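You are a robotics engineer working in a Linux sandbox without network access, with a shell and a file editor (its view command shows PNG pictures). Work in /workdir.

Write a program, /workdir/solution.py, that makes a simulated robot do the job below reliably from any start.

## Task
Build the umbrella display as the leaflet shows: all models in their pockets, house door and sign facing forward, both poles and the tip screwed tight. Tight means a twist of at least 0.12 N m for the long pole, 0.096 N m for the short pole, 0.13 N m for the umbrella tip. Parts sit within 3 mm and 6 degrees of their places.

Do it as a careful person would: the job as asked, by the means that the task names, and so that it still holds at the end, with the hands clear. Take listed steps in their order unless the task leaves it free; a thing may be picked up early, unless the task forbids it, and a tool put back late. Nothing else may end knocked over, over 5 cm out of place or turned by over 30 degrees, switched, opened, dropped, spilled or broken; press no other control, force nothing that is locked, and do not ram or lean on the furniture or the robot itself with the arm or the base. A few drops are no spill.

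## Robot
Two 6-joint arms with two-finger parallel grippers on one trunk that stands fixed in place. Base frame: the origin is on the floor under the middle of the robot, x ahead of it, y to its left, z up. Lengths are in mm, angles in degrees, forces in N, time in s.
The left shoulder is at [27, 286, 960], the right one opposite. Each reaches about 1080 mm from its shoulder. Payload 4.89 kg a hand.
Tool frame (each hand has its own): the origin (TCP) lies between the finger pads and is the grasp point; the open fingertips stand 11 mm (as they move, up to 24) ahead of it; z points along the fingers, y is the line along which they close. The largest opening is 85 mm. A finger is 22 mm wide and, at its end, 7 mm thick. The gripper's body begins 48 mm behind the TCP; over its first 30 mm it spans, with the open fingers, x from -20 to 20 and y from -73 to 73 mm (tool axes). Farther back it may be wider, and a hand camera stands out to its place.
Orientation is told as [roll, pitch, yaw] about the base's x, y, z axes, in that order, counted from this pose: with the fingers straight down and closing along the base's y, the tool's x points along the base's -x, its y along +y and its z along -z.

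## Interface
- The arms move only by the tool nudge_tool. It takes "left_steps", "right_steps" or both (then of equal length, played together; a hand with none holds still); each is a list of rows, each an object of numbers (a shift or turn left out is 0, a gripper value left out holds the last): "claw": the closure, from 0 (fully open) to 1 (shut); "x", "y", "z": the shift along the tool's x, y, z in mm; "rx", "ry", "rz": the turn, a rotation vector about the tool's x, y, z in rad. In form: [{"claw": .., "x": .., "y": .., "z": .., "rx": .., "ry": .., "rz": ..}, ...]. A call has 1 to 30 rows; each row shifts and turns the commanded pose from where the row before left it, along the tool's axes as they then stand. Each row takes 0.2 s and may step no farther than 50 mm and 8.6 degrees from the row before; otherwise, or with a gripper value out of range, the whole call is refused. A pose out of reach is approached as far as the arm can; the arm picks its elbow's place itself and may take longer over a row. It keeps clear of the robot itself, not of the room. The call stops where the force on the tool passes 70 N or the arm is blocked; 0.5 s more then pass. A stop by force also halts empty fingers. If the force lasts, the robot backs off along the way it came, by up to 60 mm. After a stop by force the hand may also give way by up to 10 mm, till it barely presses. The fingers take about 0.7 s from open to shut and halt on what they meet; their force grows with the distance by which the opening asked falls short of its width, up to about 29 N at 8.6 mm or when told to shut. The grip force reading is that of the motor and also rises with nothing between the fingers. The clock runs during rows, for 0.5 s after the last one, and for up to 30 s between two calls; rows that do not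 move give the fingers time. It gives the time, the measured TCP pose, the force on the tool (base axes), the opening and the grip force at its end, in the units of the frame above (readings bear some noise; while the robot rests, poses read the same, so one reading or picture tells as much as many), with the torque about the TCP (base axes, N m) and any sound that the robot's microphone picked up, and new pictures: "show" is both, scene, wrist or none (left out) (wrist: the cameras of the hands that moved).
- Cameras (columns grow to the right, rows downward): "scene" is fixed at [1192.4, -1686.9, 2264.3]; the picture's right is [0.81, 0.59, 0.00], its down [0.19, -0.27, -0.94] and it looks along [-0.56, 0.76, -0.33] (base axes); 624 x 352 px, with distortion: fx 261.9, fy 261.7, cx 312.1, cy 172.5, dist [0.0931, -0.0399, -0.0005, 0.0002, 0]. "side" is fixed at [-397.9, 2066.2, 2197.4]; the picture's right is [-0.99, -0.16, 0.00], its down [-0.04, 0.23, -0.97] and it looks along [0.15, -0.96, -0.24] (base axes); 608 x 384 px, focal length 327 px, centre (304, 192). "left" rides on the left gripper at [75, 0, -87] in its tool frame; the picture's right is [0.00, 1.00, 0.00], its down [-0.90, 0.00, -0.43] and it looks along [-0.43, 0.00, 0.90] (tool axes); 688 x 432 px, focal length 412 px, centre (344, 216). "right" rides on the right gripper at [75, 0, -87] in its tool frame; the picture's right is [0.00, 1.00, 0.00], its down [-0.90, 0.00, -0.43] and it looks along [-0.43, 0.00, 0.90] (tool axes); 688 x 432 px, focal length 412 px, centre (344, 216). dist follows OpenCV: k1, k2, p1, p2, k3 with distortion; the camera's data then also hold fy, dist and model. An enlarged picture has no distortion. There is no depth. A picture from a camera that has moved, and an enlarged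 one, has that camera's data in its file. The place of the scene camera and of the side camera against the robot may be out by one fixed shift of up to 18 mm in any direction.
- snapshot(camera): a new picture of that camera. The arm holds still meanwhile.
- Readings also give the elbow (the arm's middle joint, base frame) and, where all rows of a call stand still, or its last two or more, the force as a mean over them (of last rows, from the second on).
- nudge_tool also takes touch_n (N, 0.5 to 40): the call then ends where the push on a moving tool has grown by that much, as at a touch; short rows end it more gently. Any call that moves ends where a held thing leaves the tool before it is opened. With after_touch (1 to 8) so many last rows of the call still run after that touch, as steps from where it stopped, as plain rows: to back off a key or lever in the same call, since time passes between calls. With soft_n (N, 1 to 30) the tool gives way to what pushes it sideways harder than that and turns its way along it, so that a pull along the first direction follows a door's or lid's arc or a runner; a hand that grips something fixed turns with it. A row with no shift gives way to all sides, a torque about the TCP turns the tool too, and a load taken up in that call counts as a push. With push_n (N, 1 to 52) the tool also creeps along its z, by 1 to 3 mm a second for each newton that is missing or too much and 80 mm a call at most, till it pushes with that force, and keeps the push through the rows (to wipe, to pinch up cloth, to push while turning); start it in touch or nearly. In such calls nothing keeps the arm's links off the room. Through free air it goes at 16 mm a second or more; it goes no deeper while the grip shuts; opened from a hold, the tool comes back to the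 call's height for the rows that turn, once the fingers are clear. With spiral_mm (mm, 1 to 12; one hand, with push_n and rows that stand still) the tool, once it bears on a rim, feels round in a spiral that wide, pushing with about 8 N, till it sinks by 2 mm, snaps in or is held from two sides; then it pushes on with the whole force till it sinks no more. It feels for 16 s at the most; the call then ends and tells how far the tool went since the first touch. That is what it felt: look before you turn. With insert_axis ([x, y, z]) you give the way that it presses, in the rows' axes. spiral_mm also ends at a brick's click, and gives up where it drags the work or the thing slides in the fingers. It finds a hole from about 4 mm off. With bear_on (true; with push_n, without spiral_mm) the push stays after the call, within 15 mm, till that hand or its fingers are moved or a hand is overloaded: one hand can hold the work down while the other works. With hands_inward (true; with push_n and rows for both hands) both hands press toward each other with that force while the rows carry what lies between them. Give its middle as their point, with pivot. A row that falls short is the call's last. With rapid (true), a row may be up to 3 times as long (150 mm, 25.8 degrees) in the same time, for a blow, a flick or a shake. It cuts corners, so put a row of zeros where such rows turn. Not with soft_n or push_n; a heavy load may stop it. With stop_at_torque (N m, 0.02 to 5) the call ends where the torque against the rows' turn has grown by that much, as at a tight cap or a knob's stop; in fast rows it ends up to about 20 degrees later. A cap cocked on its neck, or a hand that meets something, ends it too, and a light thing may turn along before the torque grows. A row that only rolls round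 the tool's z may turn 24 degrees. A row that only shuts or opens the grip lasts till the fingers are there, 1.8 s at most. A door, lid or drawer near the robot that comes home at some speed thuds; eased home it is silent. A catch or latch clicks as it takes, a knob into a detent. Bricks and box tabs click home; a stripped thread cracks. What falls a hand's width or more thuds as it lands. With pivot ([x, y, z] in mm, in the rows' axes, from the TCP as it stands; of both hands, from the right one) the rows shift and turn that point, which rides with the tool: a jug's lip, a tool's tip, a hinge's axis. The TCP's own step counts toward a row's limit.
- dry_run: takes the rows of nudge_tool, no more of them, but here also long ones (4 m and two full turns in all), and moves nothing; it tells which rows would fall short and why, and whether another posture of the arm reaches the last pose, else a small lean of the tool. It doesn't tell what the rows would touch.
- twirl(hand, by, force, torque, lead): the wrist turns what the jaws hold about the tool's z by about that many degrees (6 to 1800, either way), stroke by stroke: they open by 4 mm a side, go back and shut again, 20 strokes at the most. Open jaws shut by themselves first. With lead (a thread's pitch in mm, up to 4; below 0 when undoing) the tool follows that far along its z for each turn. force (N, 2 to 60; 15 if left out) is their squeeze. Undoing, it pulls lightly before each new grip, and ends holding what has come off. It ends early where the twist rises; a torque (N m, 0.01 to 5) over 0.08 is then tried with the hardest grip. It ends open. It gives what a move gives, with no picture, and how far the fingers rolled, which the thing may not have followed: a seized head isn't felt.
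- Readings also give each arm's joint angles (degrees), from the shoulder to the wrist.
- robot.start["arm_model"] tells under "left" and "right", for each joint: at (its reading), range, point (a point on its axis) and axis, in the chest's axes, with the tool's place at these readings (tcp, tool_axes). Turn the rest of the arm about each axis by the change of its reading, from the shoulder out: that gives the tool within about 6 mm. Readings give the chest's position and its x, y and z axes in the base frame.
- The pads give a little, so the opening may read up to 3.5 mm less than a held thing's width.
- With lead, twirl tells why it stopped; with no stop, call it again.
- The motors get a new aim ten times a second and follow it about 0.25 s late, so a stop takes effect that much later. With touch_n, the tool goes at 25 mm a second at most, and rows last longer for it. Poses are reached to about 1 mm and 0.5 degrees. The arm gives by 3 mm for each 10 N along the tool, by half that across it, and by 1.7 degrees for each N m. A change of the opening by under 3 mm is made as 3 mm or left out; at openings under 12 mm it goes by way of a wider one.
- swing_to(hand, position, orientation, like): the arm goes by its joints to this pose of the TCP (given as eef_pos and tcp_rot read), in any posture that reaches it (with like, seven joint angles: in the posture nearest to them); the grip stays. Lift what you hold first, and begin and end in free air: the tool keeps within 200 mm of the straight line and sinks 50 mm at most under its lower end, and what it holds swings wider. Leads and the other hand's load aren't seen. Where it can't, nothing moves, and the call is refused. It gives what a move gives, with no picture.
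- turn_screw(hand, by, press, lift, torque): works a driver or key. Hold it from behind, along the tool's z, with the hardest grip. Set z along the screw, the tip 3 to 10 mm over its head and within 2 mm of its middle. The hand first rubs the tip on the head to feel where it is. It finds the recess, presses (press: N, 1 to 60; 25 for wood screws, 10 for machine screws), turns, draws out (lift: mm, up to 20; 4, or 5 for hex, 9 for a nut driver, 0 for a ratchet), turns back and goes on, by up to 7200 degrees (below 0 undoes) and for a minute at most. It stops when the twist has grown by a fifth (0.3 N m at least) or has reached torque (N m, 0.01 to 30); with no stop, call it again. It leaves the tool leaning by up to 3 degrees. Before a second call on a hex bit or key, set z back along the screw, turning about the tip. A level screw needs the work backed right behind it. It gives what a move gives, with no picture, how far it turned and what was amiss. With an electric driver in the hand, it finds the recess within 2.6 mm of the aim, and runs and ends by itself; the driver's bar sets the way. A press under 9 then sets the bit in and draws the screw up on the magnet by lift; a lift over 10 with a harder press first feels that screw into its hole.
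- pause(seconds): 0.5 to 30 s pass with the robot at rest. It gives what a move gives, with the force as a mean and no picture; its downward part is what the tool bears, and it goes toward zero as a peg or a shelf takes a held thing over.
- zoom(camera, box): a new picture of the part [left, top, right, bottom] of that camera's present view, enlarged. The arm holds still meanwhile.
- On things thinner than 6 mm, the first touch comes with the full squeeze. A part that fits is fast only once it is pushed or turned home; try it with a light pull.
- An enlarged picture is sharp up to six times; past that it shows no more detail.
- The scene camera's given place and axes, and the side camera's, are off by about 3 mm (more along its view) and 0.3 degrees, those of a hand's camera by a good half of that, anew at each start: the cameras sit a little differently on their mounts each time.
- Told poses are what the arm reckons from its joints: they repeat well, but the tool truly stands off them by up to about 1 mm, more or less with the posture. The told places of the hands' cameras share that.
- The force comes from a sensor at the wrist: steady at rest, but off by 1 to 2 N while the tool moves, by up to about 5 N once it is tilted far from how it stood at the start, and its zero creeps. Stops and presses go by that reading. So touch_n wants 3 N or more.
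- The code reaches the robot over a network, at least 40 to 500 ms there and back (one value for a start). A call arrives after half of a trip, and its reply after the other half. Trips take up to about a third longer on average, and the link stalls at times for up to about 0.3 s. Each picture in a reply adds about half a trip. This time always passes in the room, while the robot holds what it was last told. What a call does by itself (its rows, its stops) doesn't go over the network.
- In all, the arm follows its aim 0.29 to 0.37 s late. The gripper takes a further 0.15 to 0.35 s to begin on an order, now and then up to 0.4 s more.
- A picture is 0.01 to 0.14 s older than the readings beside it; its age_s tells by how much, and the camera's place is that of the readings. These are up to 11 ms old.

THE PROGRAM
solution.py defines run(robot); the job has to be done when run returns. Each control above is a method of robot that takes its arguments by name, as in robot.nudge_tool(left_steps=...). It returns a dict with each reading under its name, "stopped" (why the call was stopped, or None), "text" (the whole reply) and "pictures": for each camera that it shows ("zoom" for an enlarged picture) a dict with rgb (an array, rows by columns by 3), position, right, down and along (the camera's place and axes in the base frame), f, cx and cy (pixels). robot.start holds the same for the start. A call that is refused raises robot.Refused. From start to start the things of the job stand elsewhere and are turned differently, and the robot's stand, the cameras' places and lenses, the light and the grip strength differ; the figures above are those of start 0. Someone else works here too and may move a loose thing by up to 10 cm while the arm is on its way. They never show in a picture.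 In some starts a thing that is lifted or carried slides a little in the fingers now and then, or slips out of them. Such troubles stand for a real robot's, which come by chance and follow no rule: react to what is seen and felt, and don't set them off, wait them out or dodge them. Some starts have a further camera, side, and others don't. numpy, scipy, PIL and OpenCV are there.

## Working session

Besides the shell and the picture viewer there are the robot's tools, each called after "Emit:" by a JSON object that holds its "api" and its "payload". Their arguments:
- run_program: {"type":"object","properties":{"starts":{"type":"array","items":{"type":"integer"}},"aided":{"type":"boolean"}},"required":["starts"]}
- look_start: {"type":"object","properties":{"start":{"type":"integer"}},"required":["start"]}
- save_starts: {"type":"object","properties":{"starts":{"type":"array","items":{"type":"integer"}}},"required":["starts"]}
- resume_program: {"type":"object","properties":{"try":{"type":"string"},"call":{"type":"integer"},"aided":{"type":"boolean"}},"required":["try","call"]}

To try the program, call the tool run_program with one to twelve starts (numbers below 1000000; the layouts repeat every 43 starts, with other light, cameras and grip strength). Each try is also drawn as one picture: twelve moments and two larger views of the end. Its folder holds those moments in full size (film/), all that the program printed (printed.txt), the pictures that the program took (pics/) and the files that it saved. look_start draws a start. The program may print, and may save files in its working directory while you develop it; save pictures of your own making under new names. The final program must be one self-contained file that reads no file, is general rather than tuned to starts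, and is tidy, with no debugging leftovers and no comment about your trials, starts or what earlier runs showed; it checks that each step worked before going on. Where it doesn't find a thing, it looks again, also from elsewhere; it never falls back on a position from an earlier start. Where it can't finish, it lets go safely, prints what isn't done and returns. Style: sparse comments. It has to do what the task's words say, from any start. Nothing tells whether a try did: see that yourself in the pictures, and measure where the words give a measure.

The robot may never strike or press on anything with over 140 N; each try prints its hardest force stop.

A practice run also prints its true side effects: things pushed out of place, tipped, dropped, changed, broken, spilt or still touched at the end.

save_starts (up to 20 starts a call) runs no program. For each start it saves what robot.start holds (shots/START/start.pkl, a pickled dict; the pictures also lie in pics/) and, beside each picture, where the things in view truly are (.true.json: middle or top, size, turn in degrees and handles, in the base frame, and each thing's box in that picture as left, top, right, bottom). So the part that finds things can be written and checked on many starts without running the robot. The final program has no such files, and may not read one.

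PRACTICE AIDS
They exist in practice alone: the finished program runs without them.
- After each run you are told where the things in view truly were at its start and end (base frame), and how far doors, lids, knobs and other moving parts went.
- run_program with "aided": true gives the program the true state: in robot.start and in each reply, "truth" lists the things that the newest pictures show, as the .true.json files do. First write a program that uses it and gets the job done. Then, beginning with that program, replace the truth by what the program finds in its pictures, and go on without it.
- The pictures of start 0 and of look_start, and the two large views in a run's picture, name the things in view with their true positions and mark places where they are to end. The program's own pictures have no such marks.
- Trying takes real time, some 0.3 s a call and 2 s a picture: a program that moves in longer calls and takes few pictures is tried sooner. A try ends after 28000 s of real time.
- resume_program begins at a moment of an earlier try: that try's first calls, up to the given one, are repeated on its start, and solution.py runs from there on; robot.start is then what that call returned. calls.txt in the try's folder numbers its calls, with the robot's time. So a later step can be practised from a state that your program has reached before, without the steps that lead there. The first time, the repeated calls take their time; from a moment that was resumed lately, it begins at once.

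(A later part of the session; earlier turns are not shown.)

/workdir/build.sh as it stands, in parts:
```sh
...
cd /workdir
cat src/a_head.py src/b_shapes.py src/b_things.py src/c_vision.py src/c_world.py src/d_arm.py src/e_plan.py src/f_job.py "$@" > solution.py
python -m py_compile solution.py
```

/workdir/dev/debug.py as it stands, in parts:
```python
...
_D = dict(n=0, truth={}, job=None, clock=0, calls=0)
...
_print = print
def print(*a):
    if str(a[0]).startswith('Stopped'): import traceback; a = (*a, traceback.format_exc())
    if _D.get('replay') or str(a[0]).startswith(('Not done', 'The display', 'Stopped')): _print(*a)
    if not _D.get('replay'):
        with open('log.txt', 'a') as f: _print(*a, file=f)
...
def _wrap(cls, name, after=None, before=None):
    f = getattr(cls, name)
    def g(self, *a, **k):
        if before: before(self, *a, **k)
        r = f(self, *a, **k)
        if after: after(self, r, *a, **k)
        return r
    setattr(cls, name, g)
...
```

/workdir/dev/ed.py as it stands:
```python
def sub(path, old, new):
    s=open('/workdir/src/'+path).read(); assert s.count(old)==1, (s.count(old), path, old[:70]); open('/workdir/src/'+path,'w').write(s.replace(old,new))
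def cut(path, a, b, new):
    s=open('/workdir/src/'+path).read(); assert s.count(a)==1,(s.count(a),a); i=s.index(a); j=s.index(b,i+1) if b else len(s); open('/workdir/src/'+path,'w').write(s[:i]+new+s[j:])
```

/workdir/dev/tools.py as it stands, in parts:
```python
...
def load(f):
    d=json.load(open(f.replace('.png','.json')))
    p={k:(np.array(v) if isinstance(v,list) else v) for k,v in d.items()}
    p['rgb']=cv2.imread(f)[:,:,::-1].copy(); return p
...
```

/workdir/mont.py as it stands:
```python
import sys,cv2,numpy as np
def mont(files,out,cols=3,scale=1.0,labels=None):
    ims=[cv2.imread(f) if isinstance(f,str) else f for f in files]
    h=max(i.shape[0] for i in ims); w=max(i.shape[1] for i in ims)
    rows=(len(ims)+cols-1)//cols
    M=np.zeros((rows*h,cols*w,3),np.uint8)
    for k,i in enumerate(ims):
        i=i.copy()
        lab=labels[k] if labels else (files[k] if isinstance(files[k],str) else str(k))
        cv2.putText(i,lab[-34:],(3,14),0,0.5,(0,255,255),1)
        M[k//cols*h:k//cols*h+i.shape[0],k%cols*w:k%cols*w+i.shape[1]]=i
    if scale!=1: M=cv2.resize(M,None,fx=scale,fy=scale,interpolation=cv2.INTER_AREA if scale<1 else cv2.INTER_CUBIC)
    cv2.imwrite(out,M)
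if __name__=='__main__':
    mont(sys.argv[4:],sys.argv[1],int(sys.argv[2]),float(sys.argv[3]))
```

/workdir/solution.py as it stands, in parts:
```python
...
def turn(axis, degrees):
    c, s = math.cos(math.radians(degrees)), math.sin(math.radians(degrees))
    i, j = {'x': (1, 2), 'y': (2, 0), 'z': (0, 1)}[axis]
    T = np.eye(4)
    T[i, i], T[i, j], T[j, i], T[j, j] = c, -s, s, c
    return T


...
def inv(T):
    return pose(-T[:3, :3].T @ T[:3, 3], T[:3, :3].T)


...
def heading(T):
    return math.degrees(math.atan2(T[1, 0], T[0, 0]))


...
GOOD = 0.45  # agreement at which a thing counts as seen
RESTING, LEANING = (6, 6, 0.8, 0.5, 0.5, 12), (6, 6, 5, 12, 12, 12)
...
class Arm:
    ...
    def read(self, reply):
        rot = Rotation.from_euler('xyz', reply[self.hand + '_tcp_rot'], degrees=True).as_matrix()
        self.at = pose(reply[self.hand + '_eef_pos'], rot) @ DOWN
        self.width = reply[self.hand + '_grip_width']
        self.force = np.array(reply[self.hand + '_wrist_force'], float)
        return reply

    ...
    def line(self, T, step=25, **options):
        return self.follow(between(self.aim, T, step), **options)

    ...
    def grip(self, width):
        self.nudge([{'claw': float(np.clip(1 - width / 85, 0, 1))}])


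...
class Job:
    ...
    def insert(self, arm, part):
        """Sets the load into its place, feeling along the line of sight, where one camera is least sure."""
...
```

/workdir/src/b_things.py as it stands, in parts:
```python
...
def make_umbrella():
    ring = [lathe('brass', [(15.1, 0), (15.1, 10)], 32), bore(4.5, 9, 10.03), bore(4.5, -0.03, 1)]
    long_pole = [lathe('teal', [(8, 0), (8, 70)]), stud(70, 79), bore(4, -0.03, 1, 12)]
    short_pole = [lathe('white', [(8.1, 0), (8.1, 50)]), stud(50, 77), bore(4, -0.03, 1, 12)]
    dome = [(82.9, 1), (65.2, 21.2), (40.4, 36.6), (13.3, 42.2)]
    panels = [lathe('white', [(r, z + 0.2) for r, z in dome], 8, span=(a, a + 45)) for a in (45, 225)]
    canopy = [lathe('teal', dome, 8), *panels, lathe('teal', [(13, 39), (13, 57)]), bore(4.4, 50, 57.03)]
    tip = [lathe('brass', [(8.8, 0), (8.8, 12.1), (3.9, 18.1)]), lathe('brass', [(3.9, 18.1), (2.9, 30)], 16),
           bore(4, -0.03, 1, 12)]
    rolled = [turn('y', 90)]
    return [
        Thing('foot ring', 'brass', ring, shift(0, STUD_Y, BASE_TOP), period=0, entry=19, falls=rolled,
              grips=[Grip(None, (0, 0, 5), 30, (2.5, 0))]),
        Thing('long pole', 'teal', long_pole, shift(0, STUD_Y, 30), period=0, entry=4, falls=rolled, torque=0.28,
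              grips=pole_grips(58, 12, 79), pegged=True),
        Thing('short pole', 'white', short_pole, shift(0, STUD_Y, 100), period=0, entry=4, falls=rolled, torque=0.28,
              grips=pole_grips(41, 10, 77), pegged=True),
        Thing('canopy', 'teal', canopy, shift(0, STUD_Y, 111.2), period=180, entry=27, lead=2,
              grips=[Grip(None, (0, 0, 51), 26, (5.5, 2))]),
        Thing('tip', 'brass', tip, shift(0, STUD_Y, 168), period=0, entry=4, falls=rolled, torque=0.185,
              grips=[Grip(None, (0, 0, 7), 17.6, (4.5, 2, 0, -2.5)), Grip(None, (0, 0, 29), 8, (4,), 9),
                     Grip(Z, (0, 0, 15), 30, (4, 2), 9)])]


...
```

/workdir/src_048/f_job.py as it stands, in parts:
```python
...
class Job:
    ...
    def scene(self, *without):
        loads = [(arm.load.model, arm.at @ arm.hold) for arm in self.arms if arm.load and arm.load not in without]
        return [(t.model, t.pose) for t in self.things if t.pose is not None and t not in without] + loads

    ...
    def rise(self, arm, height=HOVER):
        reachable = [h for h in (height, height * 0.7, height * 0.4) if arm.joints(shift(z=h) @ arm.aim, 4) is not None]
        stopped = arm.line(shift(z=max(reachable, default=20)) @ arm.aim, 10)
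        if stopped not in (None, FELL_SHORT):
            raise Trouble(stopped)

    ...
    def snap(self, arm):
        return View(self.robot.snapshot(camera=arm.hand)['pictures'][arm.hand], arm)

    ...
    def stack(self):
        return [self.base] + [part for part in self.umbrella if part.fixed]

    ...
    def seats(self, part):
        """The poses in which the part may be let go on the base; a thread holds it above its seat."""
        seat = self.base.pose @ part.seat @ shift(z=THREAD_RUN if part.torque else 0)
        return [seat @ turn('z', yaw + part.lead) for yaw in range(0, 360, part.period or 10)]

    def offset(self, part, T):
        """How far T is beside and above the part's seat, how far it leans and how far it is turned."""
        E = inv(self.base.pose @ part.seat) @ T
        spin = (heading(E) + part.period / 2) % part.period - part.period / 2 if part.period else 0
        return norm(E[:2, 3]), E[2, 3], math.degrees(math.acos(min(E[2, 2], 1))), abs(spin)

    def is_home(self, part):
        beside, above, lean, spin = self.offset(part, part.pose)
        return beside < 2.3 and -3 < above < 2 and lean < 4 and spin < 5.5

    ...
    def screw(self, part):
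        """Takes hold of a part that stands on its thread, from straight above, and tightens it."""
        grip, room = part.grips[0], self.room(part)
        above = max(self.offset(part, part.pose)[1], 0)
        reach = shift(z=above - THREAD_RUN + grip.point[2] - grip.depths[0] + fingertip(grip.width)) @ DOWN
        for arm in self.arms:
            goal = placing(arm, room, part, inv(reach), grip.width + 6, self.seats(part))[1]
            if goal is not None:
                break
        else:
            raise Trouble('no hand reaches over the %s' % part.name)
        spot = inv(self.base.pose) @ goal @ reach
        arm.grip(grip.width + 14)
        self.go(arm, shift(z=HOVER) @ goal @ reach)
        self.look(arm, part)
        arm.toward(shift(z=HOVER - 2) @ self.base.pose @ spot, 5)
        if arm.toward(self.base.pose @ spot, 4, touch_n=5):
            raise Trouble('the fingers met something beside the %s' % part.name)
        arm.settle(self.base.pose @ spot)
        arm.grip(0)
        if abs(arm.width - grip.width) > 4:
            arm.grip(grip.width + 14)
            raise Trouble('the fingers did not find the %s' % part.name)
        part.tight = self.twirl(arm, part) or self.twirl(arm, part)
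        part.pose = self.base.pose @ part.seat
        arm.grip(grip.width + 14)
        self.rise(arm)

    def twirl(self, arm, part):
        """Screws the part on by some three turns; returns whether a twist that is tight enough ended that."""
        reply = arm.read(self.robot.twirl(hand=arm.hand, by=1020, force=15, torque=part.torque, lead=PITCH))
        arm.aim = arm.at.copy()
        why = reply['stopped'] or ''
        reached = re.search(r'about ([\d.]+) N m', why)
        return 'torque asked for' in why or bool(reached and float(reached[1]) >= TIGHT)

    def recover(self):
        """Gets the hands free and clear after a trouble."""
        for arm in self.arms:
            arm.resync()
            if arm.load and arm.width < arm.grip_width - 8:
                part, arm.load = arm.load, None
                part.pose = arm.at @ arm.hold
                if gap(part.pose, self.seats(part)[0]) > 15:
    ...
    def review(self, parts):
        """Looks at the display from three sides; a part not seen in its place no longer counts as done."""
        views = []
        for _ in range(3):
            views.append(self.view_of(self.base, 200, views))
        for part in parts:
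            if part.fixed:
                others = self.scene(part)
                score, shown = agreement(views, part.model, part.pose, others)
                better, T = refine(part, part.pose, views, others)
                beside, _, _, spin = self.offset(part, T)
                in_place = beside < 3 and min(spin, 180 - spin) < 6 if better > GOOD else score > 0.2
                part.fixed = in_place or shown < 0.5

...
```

```bash
cd /workdir && python - <<'EOF'
import pickle, glob
out=[]
for d in sorted(glob.glob('runs/037_*')+glob.glob('runs/041_*')+glob.glob('runs/045_*')):
    f=open(d+'/replies.pkl','rb'); last=None
    while True:
        try: k,kw,o=pickle.load(f)
        except EOFError: break
        if k=='twirl': last=(kw['hand'],o)
    if last: out.append((last[0][0], round(last[1][last[0]+'_joint angles'][6]), round(last[1][last[0]+'_grip_width'])))
print(out)
print(pickle.load(open('shots/0/start.pkl','rb'))['arm_model']['left']['range'])
EOF
grep -n "offset(" src/*.py; grep -n -A8 "^def support" src/*.py; cat dev/ed.py
```

```text
[('l', 29, 26), ('l', -16, 27), ('l', -14, 27), ('l', -12, 27), ('l', -16, 26), ('l', -37, 27), ('l', 10, 27), ('l', 14, 27), ('l', 8, 28), ('l', -10, 26), ('l', 10, 27), ('l', 6, 28), ('l', -20, 27), ('l', -19, 26), ('l', -4, 27), ('l', -4, 27), ('l', 23, 27), ('l', -9, 26), ('l', -15, 26), ('l', 18, 28), ('l', 34, 26), ('l', 6, 27), ('l', 9, 28), ('l', 25, 28), ('l', -10, 28), ('l', -18, 26), ('l', 11, 27), ('l', 2, 27), ('l', -21, 26), ('l', 8, 27)]
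[[-170.0, 170.0], [-95.0, 112.0], [0.0, 0.0], [2.0, 164.0], [-66.0, 273.0], [-170.0, 170.0], [-175.0, 175.0]]
src/f_job.py:342:    def offset(self, part, T):
src/f_job.py:349:        beside, above, lean, spin = self.offset(part, part.pose)
src/f_job.py:353:        beside, above, lean, _ = self.offset(part, part.pose)
src/f_job.py:357:        return part.pose is not None and self.offset(part, part.pose)[0] < SHADE
src/f_job.py:582:        above = max(self.offset(part, part.pose)[1], 0)
src/f_job.py:696:                beside, _, _, spin = self.offset(part, T)
src/c_world.py:41:def support(points, scene):
src/c_world.py-42-    """The level of the table, the pole board or the base at these points."""
src/c_world.py-43-    level = np.full(np.shape(points)[:-1], TABLE)
src/c_world.py-44-    for model, T in scene:
src/c_world.py-45-        slab = model.solids[0].corners
src/c_world.py-46-        if len(slab) == 8 and slab[:, 2].max() <= BASE_TOP and slab[:, 0].max() > 70:
src/c_world.py-47-            over = np.all(abs(apply(inv(T), points)[..., :2]) < slab[:, :2].max(0) - 3, axis=-1)
src/c_world.py-48-            level[over] = TABLE + round(slab[:, 2].max())
src/c_world.py-49-    return level[()]
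def sub(path, old, new):
    s=open('/workdir/src/'+path).read(); assert s.count(old)==1, (s.count(old), path, old[:70]); open('/workdir/src/'+path,'w').write(s.replace(old,new))
def cut(path, a, b, new):
    s=open('/workdir/src/'+path).read(); assert s.count(a)==1,(s.count(a),a); i=s.index(a); j=s.index(b,i+1) if b else len(s); open('/workdir/src/'+path,'w').write(s[:i]+new+s[j:])
```

```bash
cd /workdir && python - <<'EOF'
exec(open('dev/ed.py').read())
sub('f_job.py', "math.degrees(math.acos(min(E[2, 2], 1))), abs(spin)\n", "math.degrees(math.acos(min(E[2, 2], 1))), spin\n")
sub('f_job.py', "lean < 4 and spin < 5.5", "lean < 4 and abs(spin) < 5.5")
sub('f_job.py', "min(spin, 180 - spin) < 6", "min(abs(spin), 180 - abs(spin)) < 6")
sub('f_job.py', """        part.pose = self.base.pose @ part.seat
        arm.grip(grip.width + 14)
        self.rise(arm)
""", """        part.pose = self.base.pose @ part.seat
        for clamped in self.stack():
            if clamped.lead and part.tight:
                self.square(arm, clamped)
        arm.grip(grip.width + 14)
        self.rise(arm)

    def square(self, arm, part):
        \"\"\"Screwing can turn back the pole that bears the part; turning the screw on brings both round again.\"\"\"
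        for _ in range(8):
            score, T = refine(part, part.pose, [self.snap(arm)], self.scene(part), (1, 1, 0.5, 0.3, 0.3, 6))
            if score < GOOD:
                return
            part.pose = self.seated(part, T)
            if self.offset(part, T)[3] < part.lead:
                return
            arm.grip(0)
            arm.line(arm.aim @ turn('z', 2))
""")
sub('f_job.py', """                seat = self.base.pose @ part.seat
                part.pose = seat @ turn('z', heading(inv(seat) @ part.pose))
""", """                part.pose = self.seated(part, part.pose)
""")
sub('f_job.py', """    def offset(self, part, T):
""", """    def seated(self, part, T):
        \"\"\"The part's seat, turned as T is.\"\"\"
        seat = self.base.pose @ part.seat
        return seat @ turn('z', heading(inv(seat) @ T))

    def offset(self, part, T):
""")
sub('b_things.py', "entry=27, lead=2,", "entry=27, lead=3,")
EOF
cat > dev/x_sq2.py <<'EOF'

_refine = refine
def _sq_before(j, arm, part):
    global refine
    def logged(thing, T, views, others, spread=RESTING):
        s, U = _refine(thing, T, views, others, spread)
        t = _D['truth']
        _print('  SQ score %.2f est %.1f true %.0f tq %.2f' % (s, j.offset(thing, U)[3], (t['umbrella canopy']['yaw'] - t['display base']['yaw'] + 90) % 180 - 90, _D.get('tq', 0)))
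        return s, U
    refine = logged
    _D['lead'] = part.lead
    if FORCE_SQUARE: part.lead = -1.5
def _sq_after(j, r, arm, part):
    global refine
    refine = _refine
    part.lead = _D['lead']
_wrap(Job, 'square', _sq_after, _sq_before)
_wrap(Arm, 'nudge', lambda a, r, *x, **k: _D.update(tq=r[a.hand + '_wrist_torque'][2]))
FORCE_SQUARE = True
EOF
./build.sh dev/debug.py dev/x_sq2.py
```

```text
(no output)
```

Emit:
{"api": "run_program", "payload": {"starts": [230,77,40,252,217,162], "aided": true}}

```text
start 230: the program ran to its end; ended at 1290 s after 477 calls; force stops 0; side effects: none; picture: runs/057_start230/film.png
truly, at the start (base frame, mm): display house middle [564.0, -248.0, 763.0], turned 129.0 degrees; display boat middle [737.0, -175.0, 755.0], turned 72.0 degrees; display car middle [616.0, -136.0, 755.0], turned 167.0 degrees; display sign middle [575.0, 174.0, 760.0], turned -96.0 degrees; foot ring middle [550.0, 17.0, 745.0], turned 89.0 degrees; umbrella canopy middle [762.0, 235.0, 768.0], turned -82.0 degrees; long pole middle [885.0, -277.0, 789.0], turned -69.0 degrees; umbrella tip middle [736.0, -258.0, 749.0], turned -71.0 degrees; display base middle [720.0, 5.0, 759.0], turned -90.0 degrees
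truly, at the end (base frame, mm): display house middle [752.0, 59.0, 777.0], turned -90.0 degrees; display boat middle [754.0, -46.0, 769.0], turned -89.0 degrees; display car middle [695.0, 5.0, 769.0], turned -90.0 degrees; display sign middle [651.0, 5.0, 774.0], turned -90.0 degrees; foot ring middle [741.0, 6.0, 765.0], turned 49.0 degrees; umbrella canopy middle [740.0, 5.0, 879.0], turned -92.0 degrees; umbrella tip middle [740.0, 5.0, 923.0], turned 24.0 degrees; driving monitor middle [645.0, 480.0, 768.0], turned -90.0 degrees
  SQ score 0.92 est -0.5 true 0 tq 0.00
  SQ score 0.91 est -0.9 true 0 tq 0.19
  SQ score 0.93 est -1.4 true -1 tq 0.23
  SQ score 0.92 est -2.1 true -2 tq 0.28
The display is built.

start 77: the program ran to its end; ended at 1431 s after 490 calls; force stops 0; side effects: none; picture: runs/057_start77/film.png
truly, at the start (base frame, mm): display house middle [761.0, -146.0, 763.0], turned -50.0 degrees; display boat middle [1007.0, -177.0, 755.0], turned -134.0 degrees; display car middle [606.0, -30.0, 755.0], turned 32.0 degrees; display sign middle [664.0, -152.0, 760.0], turned -152.0 degrees; foot ring middle [645.0, 132.0, 745.0], turned 16.0 degrees; umbrella canopy middle [788.0, 267.0, 768.0], turned -179.0 degrees; long pole middle [840.0, -262.0, 789.0], turned -90.0 degrees; short pole middle [840.0, -210.0, 788.0], turned -90.0 degrees; pole board middle [840.0, -210.0, 753.0], turned -90.0 degrees; display base middle [770.0, 5.0, 759.0], turned -90.0 degrees; memory stick middle [725.0, 425.0, 773.0], turned -90.0 degrees
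truly, at the end (base frame, mm): display house middle [805.0, 57.0, 777.0], turned -90.0 degrees; display boat middle [806.0, -49.0, 769.0], turned -90.0 degrees; display car middle [747.0, 4.0, 769.0], turned -91.0 degrees; display sign middle [703.0, 4.0, 774.0], turned -90.0 degrees; umbrella canopy middle [792.0, 3.0, 880.0], turned 87.0 degrees; long pole middle [792.0, 3.0, 809.0], turned -167.0 degrees; short pole middle [792.0, 3.0, 879.0], turned -74.0 degrees; umbrella tip middle [792.0, 3.0, 923.0], turned 163.0 degrees
  SQ score 0.92 est 2.0 true 2 tq 0.04
  SQ score 0.92 est 0.8 true 1 tq 0.19
  SQ score 0.92 est -1.1 true -1 tq 0.17
  SQ score 0.93 est -2.4 true -3 tq 0.19
The display is built.

start 40: the program ran to its end; ended at 1916 s after 714 calls; force stops 0; side effects: none; picture: runs/057_start40/film.png
truly, at the start (base frame, mm): display house middle [721.0, -142.0, 763.0], turned -145.0 degrees; display boat middle [632.0, -71.0, 755.0], turned 2.0 degrees; display car middle [594.0, -171.0, 755.0], turned -110.0 degrees; display sign middle [909.0, 148.0, 760.0], turned 99.0 degrees; foot ring middle [596.0, 1.0, 745.0], turned -113.0 degrees; umbrella canopy middle [799.0, 318.0, 768.0], turned -170.0 degrees; long pole middle [826.0, -212.0, 789.0], turned -75.0 degrees; short pole middle [813.0, -161.0, 788.0], turned -75.0 degrees; umbrella tip middle [596.0, 9.0, 759.0], turned 6.0 degrees; memory stick middle [725.0, 475.0, 773.0], turned -90.0 degrees; display base middle [770.0, 55.0, 759.0], turned -90.0 degrees; pole board middle [813.0, -161.0, 753.0], turned -75.0 degrees; driving monitor middle [695.0, 530.0, 768.0], turned -90.0 degrees; antenna middle [795.0, 475.0, 778.0], turned -90.0 degrees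; plug-in holder middle [760.0, 508.0, 750.0], turned -90.0 degrees; driving monitor middle [760.0, 530.0, 768.0], turned -90.0 degrees
truly, at the end (base frame, mm): display house middle [802.0, 109.0, 777.0], turned -90.0 degrees; display boat middle [804.0, 3.0, 769.0], turned -90.0 degrees; display car middle [744.0, 55.0, 769.0], turned -90.0 degrees; display sign middle [701.0, 55.0, 774.0], turned -90.0 degrees; foot ring middle [790.0, 55.0, 765.0], turned 107.0 degrees; umbrella canopy middle [791.0, 55.0, 880.0], turned 88.0 degrees; umbrella tip middle [790.0, 55.0, 923.0], turned 114.0 degrees
  SQ score 0.95 est -2.4 true -2 tq 0.02
The display is built.

start 252: the program ran to its end; ended at 1305 s after 449 calls; force stops 0; side effects: none; picture: runs/057_start252/film.png
truly, at the start (base frame, mm): display house middle [541.0, 150.0, 763.0], turned -17.0 degrees; display boat middle [897.0, -37.0, 755.0], turned 79.0 degrees; display car middle [896.0, -180.0, 755.0], turned 139.0 degrees; display sign middle [894.0, -292.0, 760.0], turned -109.0 degrees; foot ring middle [910.0, 66.0, 745.0], turned -13.0 degrees; umbrella canopy middle [714.0, -360.0, 768.0], turned 104.0 degrees; long pole middle [723.0, 169.0, 789.0], turned 106.0 degrees; short pole middle [737.0, 119.0, 788.0], turned 106.0 degrees; umbrella tip middle [591.0, -194.0, 749.0], turned -75.0 degrees; leaflet middle [436.0, -169.0, 873.0], turned 84.0 degrees; pole board middle [737.0, 119.0, 753.0], turned 106.0 degrees; display base middle [730.0, -105.0, 759.0], turned 90.0 degrees
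truly, at the end (base frame, mm): display house middle [697.0, -159.0, 777.0], turned 90.0 degrees; display boat middle [696.0, -52.0, 769.0], turned 90.0 degrees; display car middle [755.0, -105.0, 769.0], turned 90.0 degrees; display sign middle [798.0, -105.0, 774.0], turned 90.0 degrees; umbrella canopy middle [709.0, -104.0, 879.0], turned 88.0 degrees; umbrella tip middle [709.0, -105.0, 923.0], turned -171.0 degrees; leaflet middle [451.0, -795.0, 873.0], turned 90.0 degrees; driving monitor middle [675.0, -580.0, 768.0], turned 90.0 degrees
  SQ score 0.91 est -0.0 true 0 tq 0.00
  SQ score 0.96 est -0.5 true -1 tq 0.12
  SQ score 0.95 est -1.0 true -1 tq 0.19
  SQ score 0.95 est -1.5 true -2 tq 0.15
The display is built.

start 217: the program ran to its end; ended at 1210 s after 414 calls; force stops 0; side effects: none; picture: runs/057_start217/film.png
truly, at the start (base frame, mm): display house middle [439.0, -112.0, 763.0], turned -123.0 degrees; display boat middle [455.0, -220.0, 755.0], turned -19.0 degrees; display car middle [609.0, 102.0, 755.0], turned -124.0 degrees; display sign middle [667.0, 168.0, 760.0], turned 114.0 degrees; foot ring middle [780.0, 277.0, 745.0], turned 155.0 degrees; umbrella canopy middle [890.0, 93.0, 768.0], turned -123.0 degrees; long pole middle [595.0, -306.0, 789.0], turned -119.0 degrees; short pole middle [621.0, -260.0, 788.0], turned -119.0 degrees; umbrella tip middle [545.0, -211.0, 749.0], turned 147.0 degrees; pole board middle [621.0, -260.0, 753.0], turned -119.0 degrees; display base middle [689.0, -46.0, 759.0], turned -135.0 degrees; leaflet middle [845.0, -300.0, 873.0], turned -139.0 degrees
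truly, at the end (base frame, mm): display house middle [751.0, -30.0, 777.0], turned -135.0 degrees; display boat middle [677.0, -106.0, 769.0], turned -135.0 degrees; display car middle [671.0, -27.0, 769.0], turned -135.0 degrees; display sign middle [641.0, 4.0, 774.0], turned -135.0 degrees; foot ring middle [704.0, -60.0, 765.0], turned 152.0 degrees; umbrella canopy middle [704.0, -60.0, 879.0], turned -137.0 degrees; umbrella tip middle [704.0, -59.0, 923.0], turned 142.0 degrees
  SQ score 0.99 est 3.0 true 3 tq -0.01
  SQ score 0.98 est 2.2 true 2 tq 0.13
  SQ score 0.99 est 0.3 true 1 tq 0.13
  SQ score 0.99 est -0.6 true 0 tq 0.18
  SQ score 0.99 est -1.1 true -1 tq 0.20
  SQ score 0.99 est -1.8 true -2 tq 0.24
The display is built.

start 162: the program ran to its end; ended at 1148 s after 413 calls; force stops 0; side effects: none; picture: runs/057_start162/film.png
truly, at the start (base frame, mm): display house middle [772.0, -121.0, 763.0], turned 117.0 degrees; display boat middle [578.0, 114.0, 755.0], turned 161.0 degrees; display car middle [594.0, 2.0, 755.0], turned 9.0 degrees; display sign middle [654.0, 403.0, 760.0], turned -83.0 degrees; foot ring middle [701.0, -78.0, 745.0], turned -79.0 degrees; umbrella canopy middle [809.0, 314.0, 768.0], turned 90.0 degrees; long pole middle [852.0, -146.0, 789.0], turned -113.0 degrees; short pole middle [872.0, -98.0, 788.0], turned -113.0 degrees; umbrella tip middle [737.0, -207.0, 755.0], turned 17.0 degrees; display base middle [770.0, 105.0, 759.0], turned -90.0 degrees; memory stick middle [725.0, 525.0, 773.0], turned -90.0 degrees; antenna middle [795.0, 525.0, 778.0], turned -90.0 degrees; driving monitor middle [695.0, 580.0, 768.0], turned -90.0 degrees
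truly, at the end (base frame, mm): display house middle [802.0, 161.0, 777.0], turned -90.0 degrees; display car middle [745.0, 106.0, 769.0], turned -90.0 degrees; display sign middle [701.0, 106.0, 774.0], turned -90.0 degrees; umbrella canopy middle [791.0, 107.0, 880.0], turned 89.0 degrees; umbrella tip middle [790.0, 106.0, 923.0], turned -39.0 degrees; driving monitor middle [695.0, 580.0, 768.0], turned -90.0 degrees
  SQ score 0.96 est 1.7 true 2 tq 0.01
  SQ score 0.93 est 1.2 true 2 tq 0.19
  SQ score 0.93 est 0.8 true 1 tq 0.17
  SQ score 0.93 est 0.2 true 1 tq 0.16
  SQ score 0.94 est -0.3 true 0 tq 0.17
  SQ score 0.94 est -0.8 true 0 tq 0.16
  SQ score 0.94 est -1.2 true -1 tq 0.15
  SQ score 0.95 est -1.6 true -1 tq 0.16
The display is built.
```

```bash
cd /workdir && python - <<'EOF'
exec(open('dev/ed.py').read())
cut('f_job.py', "    def square(self, arm, part):", "    def twirl(self", '''    def square(self, arm, part):
        """Screwing can turn back the pole that bears the part; turning the screw on firms it and brings both round.
        One such step is made in any case, unless the part has already been dragged past square."""
        for limit in (-2, *[2.5] * 6):
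            score, T = refine(part, part.pose, [self.snap(arm)], self.scene(part), (1, 1, 0.5, 0.3, 0.3, 6))
            if score < GOOD:
                return
            part.pose = self.seated(part, T)
            if self.offset(part, T)[3] < limit:
                return
            arm.grip(0)
            arm.line(arm.aim @ turn('z', 3))

''')
sub('f_job.py', "lean < 4 and abs(spin) < 5.5", "lean < 4 and abs(spin - part.lead) < 5.5")
sub('b_things.py', "entry=27, lead=3,", "entry=27, lead=4,")
EOF
./build.sh && awk 'length>120' solution.py | wc -l && (python -m pyflakes solution.py 2>&1 | head) ; diff final_candidate_2.py solution.py; cp -r src src_058; cp solution.py final_candidate_3.py
```

```text
0
python3.13: No module named pyflakes
346c346
<         Thing('canopy', 'teal', canopy, shift(0, STUD_Y, 111.2), period=180, entry=27, lead=2,
---
>         Thing('canopy', 'teal', canopy, shift(0, STUD_Y, 111.2), period=180, entry=27, lead=4,
1449a1450,1454
>     def seated(self, part, T):
>         """The part's seat, turned as T is."""
>         seat = self.base.pose @ part.seat
>         return seat @ turn('z', heading(inv(seat) @ T))
> 
1454c1459
<         return norm(E[:2, 3]), E[2, 3], math.degrees(math.acos(min(E[2, 2], 1))), abs(spin)
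---
>         return norm(E[:2, 3]), E[2, 3], math.degrees(math.acos(min(E[2, 2], 1))), spin
1458c1463
<         return beside < 2.3 and -3 < above < 2 and lean < 4 and spin < 5.5
---
>         return beside < 2.3 and -3 < above < 2 and lean < 4 and abs(spin - part.lead) < 5.5
1711a1717,1719
>         for clamped in self.stack():
>             if clamped.lead and part.tight:
>                 self.square(arm, clamped)
1714a1723,1735
>     def square(self, arm, part):
>         """Screwing can turn back the pole that bears the part; turning the screw on firms it and brings both round.
>         One such step is made in any case, unless the part has already been dragged past square."""
>         for limit in (-2, *[2.5] * 6):
>             score, T = refine(part, part.pose, [self.snap(arm)], self.scene(part), (1, 1, 0.5, 0.3, 0.3, 6))
>             if score < GOOD:
>                 return
>             part.pose = self.seated(part, T)
>             if self.offset(part, T)[3] < limit:
>                 return
>             arm.grip(0)
>             arm.line(arm.aim @ turn('z', 3))
> 
1755,1756c1776
<                 seat = self.base.pose @ part.seat
<                 part.pose = seat @ turn('z', heading(inv(seat) @ part.pose))
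---
>                 part.pose = self.seated(part, part.pose)
1805c1825
<                 in_place = beside < 3 and min(spin, 180 - spin) < 6 if better > GOOD else score > 0.2
---
>                 in_place = beside < 3 and min(abs(spin), 180 - abs(spin)) < 6 if better > GOOD else score > 0.2
```

Emit:
{"api": "run_program", "payload": {"starts": [261,263,264,266,268,269,271,273,274,275,277,298]}}

```text
start 261: the program ran to its end; ended at 1201 s after 425 calls; force stops 0; side effects: none; picture: runs/058_start261/film.png
truly, at the start (base frame, mm): display house middle [798.0, -251.0, 763.0], turned -93.0 degrees; display boat middle [508.0, -139.0, 755.0], turned -145.0 degrees; display car middle [467.0, -22.0, 755.0], turned -18.0 degrees; display sign middle [466.0, 159.0, 760.0], turned -93.0 degrees; foot ring middle [615.0, 204.0, 745.0], turned 172.0 degrees; umbrella canopy middle [620.0, 336.0, 768.0], turned 179.0 degrees; long pole middle [627.0, -199.0, 789.0], turned -102.0 degrees; short pole middle [638.0, -148.0, 788.0], turned -102.0 degrees; display base middle [620.0, 55.0, 759.0], turned -90.0 degrees; leaflet middle [878.0, 71.0, 873.0], turned -86.0 degrees; pole board middle [638.0, -148.0, 753.0], turned -102.0 degrees
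truly, at the end (base frame, mm): display house middle [652.0, 110.0, 777.0], turned -90.0 degrees; display boat middle [654.0, 3.0, 769.0], turned -89.0 degrees; display car middle [594.0, 55.0, 769.0], turned -90.0 degrees; display sign middle [551.0, 55.0, 774.0], turned -90.0 degrees; umbrella canopy middle [640.0, 55.0, 880.0], turned 93.0 degrees; umbrella tip middle [640.0, 55.0, 923.0], turned 158.0 degrees; driving monitor middle [545.0, 530.0, 768.0], turned -90.0 degrees; driving monitor middle [610.0, 530.0, 768.0], turned -90.0 degrees; plug-in holder middle [610.0, 508.0, 750.0], turned -90.0 degrees; driving monitor middle [675.0, 530.0, 768.0], turned -90.0 degrees
boat: the boat has moved
The display is built.

start 263: the program ran to its end; ended at 1256 s after 405 calls; force stops 0; side effects: none; picture: runs/058_start263/film.png
truly, at the start (base frame, mm): display house middle [590.0, 33.0, 763.0], turned -29.0 degrees; display boat middle [690.0, -74.0, 755.0], turned 129.0 degrees; display car middle [613.0, -65.0, 755.0], turned 72.0 degrees; display sign middle [678.0, 341.0, 760.0], turned 27.0 degrees; foot ring middle [627.0, 220.0, 745.0], turned 132.0 degrees; umbrella canopy middle [838.0, 337.0, 768.0], turned -177.0 degrees; long pole middle [894.0, -158.0, 789.0], turned -61.0 degrees; short pole middle [868.0, -113.0, 788.0], turned -61.0 degrees; umbrella tip middle [588.0, 114.0, 749.0], turned -152.0 degrees; display base middle [770.0, 105.0, 759.0], turned -90.0 degrees; pole board middle [868.0, -113.0, 753.0], turned -61.0 degrees
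truly, at the end (base frame, mm): display house middle [803.0, 159.0, 777.0], turned -90.0 degrees; display boat middle [804.0, 53.0, 769.0], turned -90.0 degrees; display car middle [745.0, 105.0, 769.0], turned -90.0 degrees; display sign middle [701.0, 105.0, 774.0], turned -90.0 degrees; foot ring middle [790.0, 106.0, 765.0], turned 92.0 degrees; umbrella canopy middle [790.0, 105.0, 880.0], turned 91.0 degrees; long pole middle [790.0, 105.0, 809.0], turned -48.0 degrees; umbrella tip middle [790.0, 105.0, 923.0], turned 154.0 degrees; driving monitor middle [695.0, 580.0, 768.0], turned -90.0 degrees
canopy: the canopy has moved
The display is built.

start 264: the program ran to its end; ended at 1250 s after 438 calls; force stops 0; side effects: none; picture: runs/058_start264/film.png
truly, at the start (base frame, mm): display house middle [614.0, 243.0, 763.0], turned 170.0 degrees; display boat middle [581.0, 119.0, 755.0], turned 15.0 degrees; display car middle [674.0, 29.0, 755.0], turned 130.0 degrees; display sign middle [647.0, 509.0, 760.0], turned 150.0 degrees; foot ring middle [669.0, 374.0, 745.0], turned 27.0 degrees; umbrella canopy middle [845.0, 447.0, 768.0], turned -84.0 degrees; long pole middle [821.0, -58.0, 789.0], turned -111.0 degrees; short pole middle [840.0, -10.0, 788.0], turned -111.0 degrees; memory stick middle [725.0, 625.0, 773.0], turned -90.0 degrees; driving monitor middle [695.0, 680.0, 768.0], turned -90.0 degrees; antenna middle [795.0, 625.0, 778.0], turned -90.0 degrees; driving monitor middle [760.0, 680.0, 768.0], turned -90.0 degrees; plug-in holder middle [760.0, 658.0, 750.0], turned -90.0 degrees; pole board middle [840.0, -10.0, 753.0], turned -111.0 degrees; driving monitor middle [825.0, 680.0, 768.0],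 turned -90.0 degrees
truly, at the end (base frame, mm): display house middle [802.0, 259.0, 777.0], turned -90.0 degrees; display boat middle [805.0, 153.0, 769.0], turned -90.0 degrees; display car middle [745.0, 205.0, 769.0], turned -90.0 degrees; display sign middle [702.0, 205.0, 774.0], turned -90.0 degrees; umbrella canopy middle [791.0, 205.0, 880.0], turned -87.0 degrees; umbrella tip middle [790.0, 205.0, 923.0], turned -178.0 degrees; driving monitor middle [695.0, 680.0, 768.0], turned -90.0 degrees
The display is built.

start 266: the program ran to its end; ended at 1410 s after 471 calls; force stops 0; side effects: none; picture: runs/058_start266/film.png
truly, at the start (base frame, mm): display house middle [717.0, -182.0, 763.0], turned 131.0 degrees; display boat middle [900.0, 71.0, 755.0], turned 17.0 degrees; display car middle [691.0, -74.0, 755.0], turned 171.0 degrees; display sign middle [647.0, 321.0, 760.0], turned -119.0 degrees; foot ring middle [587.0, 10.0, 745.0], turned 53.0 degrees; umbrella canopy middle [844.0, 367.0, 768.0], turned -89.0 degrees; long pole middle [841.0, -169.0, 789.0], turned -86.0 degrees; short pole middle [837.0, -117.0, 788.0], turned -86.0 degrees; umbrella tip middle [924.0, -97.0, 755.0], turned -136.0 degrees; display base middle [770.0, 105.0, 759.0], turned -90.0 degrees; pole board middle [837.0, -117.0, 753.0], turned -86.0 degrees
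truly, at the end (base frame, mm): display house middle [803.0, 159.0, 777.0], turned -90.0 degrees; display boat middle [805.0, 53.0, 769.0], turned -90.0 degrees; display car middle [745.0, 104.0, 769.0], turned -90.0 degrees; display sign middle [701.0, 105.0, 774.0], turned -90.0 degrees; umbrella canopy middle [790.0, 105.0, 879.0], turned -88.0 degrees; umbrella tip middle [791.0, 105.0, 923.0], turned -155.0 degrees; driving monitor middle [695.0, 580.0, 768.0], turned -90.0 degrees
The display is built.

start 268: the program ran to its end; ended at 1202 s after 429 calls; force stops 0; side effects: none; picture: runs/058_start268/film.png
truly, at the start (base frame, mm): display house middle [721.0, -158.0, 763.0], turned 76.0 degrees; display boat middle [624.0, -161.0, 755.0], turned 28.0 degrees; display car middle [577.0, 19.0, 755.0], turned 44.0 degrees; display sign middle [742.0, 195.0, 760.0], turned 97.0 degrees; foot ring middle [530.0, 88.0, 745.0], turned -7.0 degrees; umbrella canopy middle [601.0, 278.0, 768.0], turned -118.0 degrees; long pole middle [822.0, -265.0, 789.0], turned -98.0 degrees; short pole middle [829.0, -213.0, 788.0], turned -98.0 degrees; umbrella tip middle [508.0, -138.0, 749.0], turned 92.0 degrees; display base middle [720.0, 5.0, 759.0], turned -90.0 degrees; memory stick middle [675.0, 425.0, 773.0], turned -90.0 degrees; antenna middle [745.0, 425.0, 778.0], turned -90.0 degrees; driving monitor middle [645.0, 480.0, 768.0], turned -90.0 degrees; pole board middle [829.0, -213.0, 753.0], turned -98.0 degrees; plug-in holder middle [710.0, 458.0, 750.0], turned -90.0 degrees; driving monitor middle [710.0, 480.0, 768.0], turned -90.0 degrees
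truly, at the end (base frame, mm): display house middle [752.0, 59.0, 777.0], turned -90.0 degrees; display boat middle [754.0, -47.0, 769.0], turned -90.0 degrees; display car middle [694.0, 5.0, 769.0], turned -90.0 degrees; display sign middle [651.0, 5.0, 774.0], turned -90.0 degrees; foot ring middle [741.0, 6.0, 765.0], turned -59.0 degrees; umbrella canopy middle [741.0, 5.0, 879.0], turned -89.0 degrees; umbrella tip middle [740.0, 5.0, 923.0], turned 147.0 degrees; driving monitor middle [645.0, 480.0, 768.0], turned -90.0 degrees
The display is built.

start 269: the program ran to its end; ended at 1190 s after 414 calls; force stops 0; side effects: none; picture: runs/058_start269/film.png
truly, at the start (base frame, mm): display house middle [609.0, -113.0, 763.0], turned -60.0 degrees; display boat middle [596.0, 99.0, 755.0], turned 23.0 degrees; display car middle [632.0, -29.0, 755.0], turned -20.0 degrees; display sign middle [607.0, 332.0, 760.0], turned -71.0 degrees; foot ring middle [574.0, 203.0, 745.0], turned 71.0 degrees; umbrella canopy middle [805.0, 395.0, 768.0], turned 13.0 degrees; long pole middle [738.0, -97.0, 789.0], turned -106.0 degrees; short pole middle [752.0, -47.0, 788.0], turned -106.0 degrees; umbrella tip middle [673.0, -99.0, 749.0], turned 72.0 degrees; display base middle [770.0, 155.0, 759.0], turned -90.0 degrees; pole board middle [752.0, -47.0, 753.0], turned -106.0 degrees
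truly, at the end (base frame, mm): display house middle [802.0, 209.0, 777.0], turned -90.0 degrees; display boat middle [804.0, 104.0, 769.0], turned -90.0 degrees; display car middle [745.0, 156.0, 769.0], turned -90.0 degrees; display sign middle [702.0, 155.0, 774.0], turned -90.0 degrees; umbrella canopy middle [790.0, 155.0, 880.0], turned -88.0 degrees; umbrella tip middle [790.0, 155.0, 923.0], turned 159.0 degrees; driving monitor middle [695.0, 630.0, 768.0], turned -90.0 degrees
The display is built.

start 271: the program ran to its end; ended at 1314 s after 402 calls; force stops 0; side effects: none; picture: runs/058_start271/film.png
truly, at the start (base frame, mm): display house middle [615.0, 150.0, 763.0], turned -49.0 degrees; display boat middle [627.0, -49.0, 755.0], turned -131.0 degrees; display car middle [766.0, 39.0, 755.0], turned 49.0 degrees; display sign middle [644.0, 447.0, 760.0], turned 73.0 degrees; foot ring middle [606.0, 222.0, 745.0], turned -179.0 degrees; umbrella canopy middle [782.0, 446.0, 768.0], turned -104.0 degrees; long pole middle [848.0, -82.0, 789.0], turned -87.0 degrees; short pole middle [846.0, -30.0, 788.0], turned -87.0 degrees; umbrella tip middle [643.0, 18.0, 749.0], turned -123.0 degrees; display base middle [770.0, 205.0, 759.0], turned -90.0 degrees
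truly, at the end (base frame, mm): display house middle [803.0, 259.0, 777.0], turned -90.0 degrees; display boat middle [805.0, 154.0, 769.0], turned -90.0 degrees; display car middle [744.0, 205.0, 769.0], turned -90.0 degrees; display sign middle [701.0, 205.0, 774.0], turned -90.0 degrees; foot ring middle [791.0, 205.0, 765.0], turned -149.0 degrees; umbrella canopy middle [791.0, 205.0, 880.0], turned 90.0 degrees; long pole middle [790.0, 205.0, 809.0], turned -110.0 degrees; umbrella tip middle [790.0, 205.0, 923.0], turned 160.0 degrees
The display is built.

start 273: the program ran to its end; ended at 1494 s after 517 calls; force stops 0; side effects: none; picture: runs/058_start273/film.png
truly, at the start (base frame, mm): display house middle [564.0, -248.0, 763.0], turned 129.0 degrees; display boat middle [737.0, -175.0, 755.0], turned 72.0 degrees; display car middle [616.0, -136.0, 755.0], turned 167.0 degrees; display sign middle [575.0, 174.0, 760.0], turned -96.0 degrees; foot ring middle [550.0, 17.0, 745.0], turned 89.0 degrees; umbrella canopy middle [762.0, 235.0, 768.0], turned -82.0 degrees; long pole middle [885.0, -277.0, 789.0], turned -69.0 degrees; short pole middle [866.0, -229.0, 788.0], turned -69.0 degrees; umbrella tip middle [736.0, -258.0, 749.0], turned -71.0 degrees; display base middle [720.0, 5.0, 759.0], turned -90.0 degrees
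truly, at the end (base frame, mm): display house middle [752.0, 59.0, 777.0], turned -90.0 degrees; display boat middle [754.0, -47.0, 769.0], turned -90.0 degrees; display car middle [694.0, 6.0, 769.0], turned -90.0 degrees; display sign middle [651.0, 5.0, 774.0], turned -90.0 degrees; foot ring middle [740.0, 6.0, 765.0], turned 50.0 degrees; umbrella canopy middle [740.0, 5.0, 880.0], turned -89.0 degrees; umbrella tip middle [740.0, 5.0, 923.0], turned 167.0 degrees; driving monitor middle [645.0, 480.0, 768.0], turned -90.0 degrees
tip: stopped in row 18 (right hand): the held thing left the tool; the commanded pose is now the measured one
tip: the fingers did not shut on the tip as they should
The display is built.

start 274: the program ran to its end; ended at 1265 s after 438 calls; force stops 0; side effects: none; picture: runs/058_start274/film.png
truly, at the start (base frame, mm): display house middle [600.0, 254.0, 763.0], turned 31.0 degrees; display boat middle [636.0, -43.0, 755.0], turned 42.0 degrees; display car middle [604.0, 158.0, 755.0], turned -17.0 degrees; display sign middle [656.0, 369.0, 760.0], turned 46.0 degrees; umbrella canopy middle [827.0, 474.0, 768.0], turned -14.0 degrees; long pole middle [817.0, -51.0, 789.0], turned -125.0 degrees; short pole middle [847.0, -8.0, 788.0], turned -125.0 degrees; umbrella tip middle [929.0, 323.0, 749.0], turned 101.0 degrees; memory stick middle [725.0, 625.0, 773.0], turned -90.0 degrees; driving monitor middle [695.0, 680.0, 768.0], turned -90.0 degrees; driving monitor middle [760.0, 680.0, 768.0], turned -90.0 degrees; plug-in holder middle [760.0, 658.0, 750.0], turned -90.0 degrees; driving monitor middle [825.0, 680.0, 768.0], turned -90.0 degrees; display base middle [770.0, 205.0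, 759.0], turned -90.0 degrees
truly, at the end (base frame, mm): display house middle [802.0, 259.0, 777.0], turned -90.0 degrees; display boat middle [805.0, 153.0, 769.0], turned -90.0 degrees; display car middle [745.0, 205.0, 769.0], turned -90.0 degrees; display sign middle [702.0, 205.0, 774.0], turned -90.0 degrees; umbrella canopy middle [791.0, 205.0, 880.0], turned -87.0 degrees; umbrella tip middle [790.0, 205.0, 923.0], turned 158.0 degrees; driving monitor middle [695.0, 680.0, 768.0], turned -90.0 degrees
The display is built.

start 275: the program ran to its end; ended at 1325 s after 440 calls; force stops 0; side effects: none; picture: runs/058_start275/film.png
truly, at the start (base frame, mm): display house middle [514.0, 243.0, 763.0], turned -19.0 degrees; display boat middle [591.0, 79.0, 755.0], turned 22.0 degrees; display car middle [586.0, -32.0, 755.0], turned 66.0 degrees; display sign middle [564.0, 409.0, 760.0], turned -92.0 degrees; foot ring middle [588.0, 282.0, 745.0], turned 31.0 degrees; umbrella canopy middle [747.0, 450.0, 768.0], turned 32.0 degrees; long pole middle [769.0, -45.0, 789.0], turned -105.0 degrees; short pole middle [782.0, 5.0, 788.0], turned -105.0 degrees; umbrella tip middle [645.0, -112.0, 749.0], turned -136.0 degrees; display base middle [720.0, 205.0, 759.0], turned -90.0 degrees; pole board middle [782.0, 5.0, 753.0], turned -105.0 degrees; memory stick middle [675.0, 625.0, 773.0], turned -90.0 degrees; antenna middle [745.0, 625.0, 778.0], turned -90.0 degrees; driving monitor middle [645.0, 680.0, 768.0], turned -90.0 degrees
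truly, at the end (base frame, mm): display house middle [752.0, 259.0, 777.0], turned -90.0 degrees; display boat middle [754.0, 153.0, 769.0], turned -90.0 degrees; display car middle [695.0, 205.0, 769.0], turned -90.0 degrees; display sign middle [651.0, 205.0, 774.0], turned -90.0 degrees; umbrella canopy middle [741.0, 205.0, 880.0], turned 92.0 degrees; umbrella tip middle [740.0, 205.0, 923.0], turned 160.0 degrees; driving monitor middle [645.0, 680.0, 768.0], turned -90.0 degrees
tip: the tip met something above its place
The display is built.

start 277: the program ran to its end; ended at 1174 s after 415 calls; force stops 0; side effects: none; picture: runs/058_start277/film.png
truly, at the start (base frame, mm): display house middle [443.0, -167.0, 763.0], turned -94.0 degrees; display boat middle [463.0, 118.0, 755.0], turned 59.0 degrees; display car middle [381.0, -60.0, 755.0], turned -5.0 degrees; display sign middle [665.0, 320.0, 760.0], turned -123.0 degrees; foot ring middle [535.0, 270.0, 745.0], turned -146.0 degrees; umbrella canopy middle [801.0, 193.0, 768.0], turned 15.0 degrees; long pole middle [478.0, -240.0, 789.0], turned -132.0 degrees; display base middle [619.0, 25.0, 759.0], turned -135.0 degrees; leaflet middle [835.0, -174.0, 873.0], turned -145.0 degrees; pole board middle [513.0, -202.0, 753.0], turned -132.0 degrees
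truly, at the end (base frame, mm): display house middle [680.0, 40.0, 777.0], turned -135.0 degrees; display boat middle [606.0, -36.0, 769.0], turned -135.0 degrees; display car middle [601.0, 42.0, 769.0], turned -135.0 degrees; display sign middle [570.0, 73.0, 774.0], turned -135.0 degrees; foot ring middle [633.0, 10.0, 765.0], turned -162.0 degrees; umbrella canopy middle [633.0, 10.0, 879.0], turned 45.0 degrees; umbrella tip middle [633.0, 10.0, 923.0], turned 157.0 degrees
The display is built.

start 298: the program ran to its end; ended at 1446 s after 454 calls; force stops 0; side effects: none; picture: runs/058_start298/film.png
truly, at the start (base frame, mm): display house middle [721.0, -142.0, 763.0], turned -145.0 degrees; display boat middle [632.0, -72.0, 755.0], turned 2.0 degrees; display car middle [594.0, -171.0, 755.0], turned -110.0 degrees; display sign middle [910.0, 148.0, 760.0], turned 99.0 degrees; foot ring middle [596.0, 1.0, 745.0], turned -113.0 degrees; umbrella canopy middle [799.0, 318.0, 768.0], turned -170.0 degrees; long pole middle [826.0, -212.0, 789.0], turned -75.0 degrees; short pole middle [813.0, -162.0, 788.0], turned -75.0 degrees; umbrella tip middle [596.0, 8.0, 759.0], turned 6.0 degrees; display base middle [770.0, 55.0, 759.0], turned -90.0 degrees; memory stick middle [725.0, 475.0, 773.0], turned -90.0 degrees; antenna middle [795.0, 475.0, 778.0], turned -90.0 degrees; driving monitor middle [695.0, 530.0, 768.0], turned -90.0 degrees; plug-in holder middle [760.0, 508.0, 750.0], turned -90.0 degrees; driving monitor middle [760.0, 530.0, 768.0], turned -90.0 degrees; driving monitor middle [825.0, 530.0, 768.0], turned -90.0 degrees
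truly, at the end (base frame, mm): display house middle [802.0, 109.0, 777.0], turned -90.0 degrees; display boat middle [804.0, 3.0, 769.0], turned -90.0 degrees; display car middle [744.0, 55.0, 769.0], turned -90.0 degrees; display sign middle [701.0, 55.0, 774.0], turned -90.0 degrees; umbrella canopy middle [790.0, 56.0, 880.0], turned 90.0 degrees; umbrella tip middle [790.0, 55.0, 923.0], turned 128.0 degrees
boat: the boat has moved
The display is built.
```

```bash
cd /workdir; cat > dev/fin.py <<'EOF'
import sys, glob, json, cv2, numpy as np
sys.path.insert(0, '/workdir')
from mont import mont
files = []
for d in sorted(glob.glob('runs/%s_*' % sys.argv[1])):
    last = sorted(glob.glob(d + '/pics/*_left.png') + glob.glob(d + '/pics/*_right.png'))[-3:]
    files.append(max(last, key=lambda f: json.load(open(f[:-3] + 'json'))['along'][2]))
mont(files, '/tmp/m1.png', 3, 0.7)
EOF
python dev/fin.py 058; cmp solution.py final_candidate_3.py && echo same
```

```text
same
```

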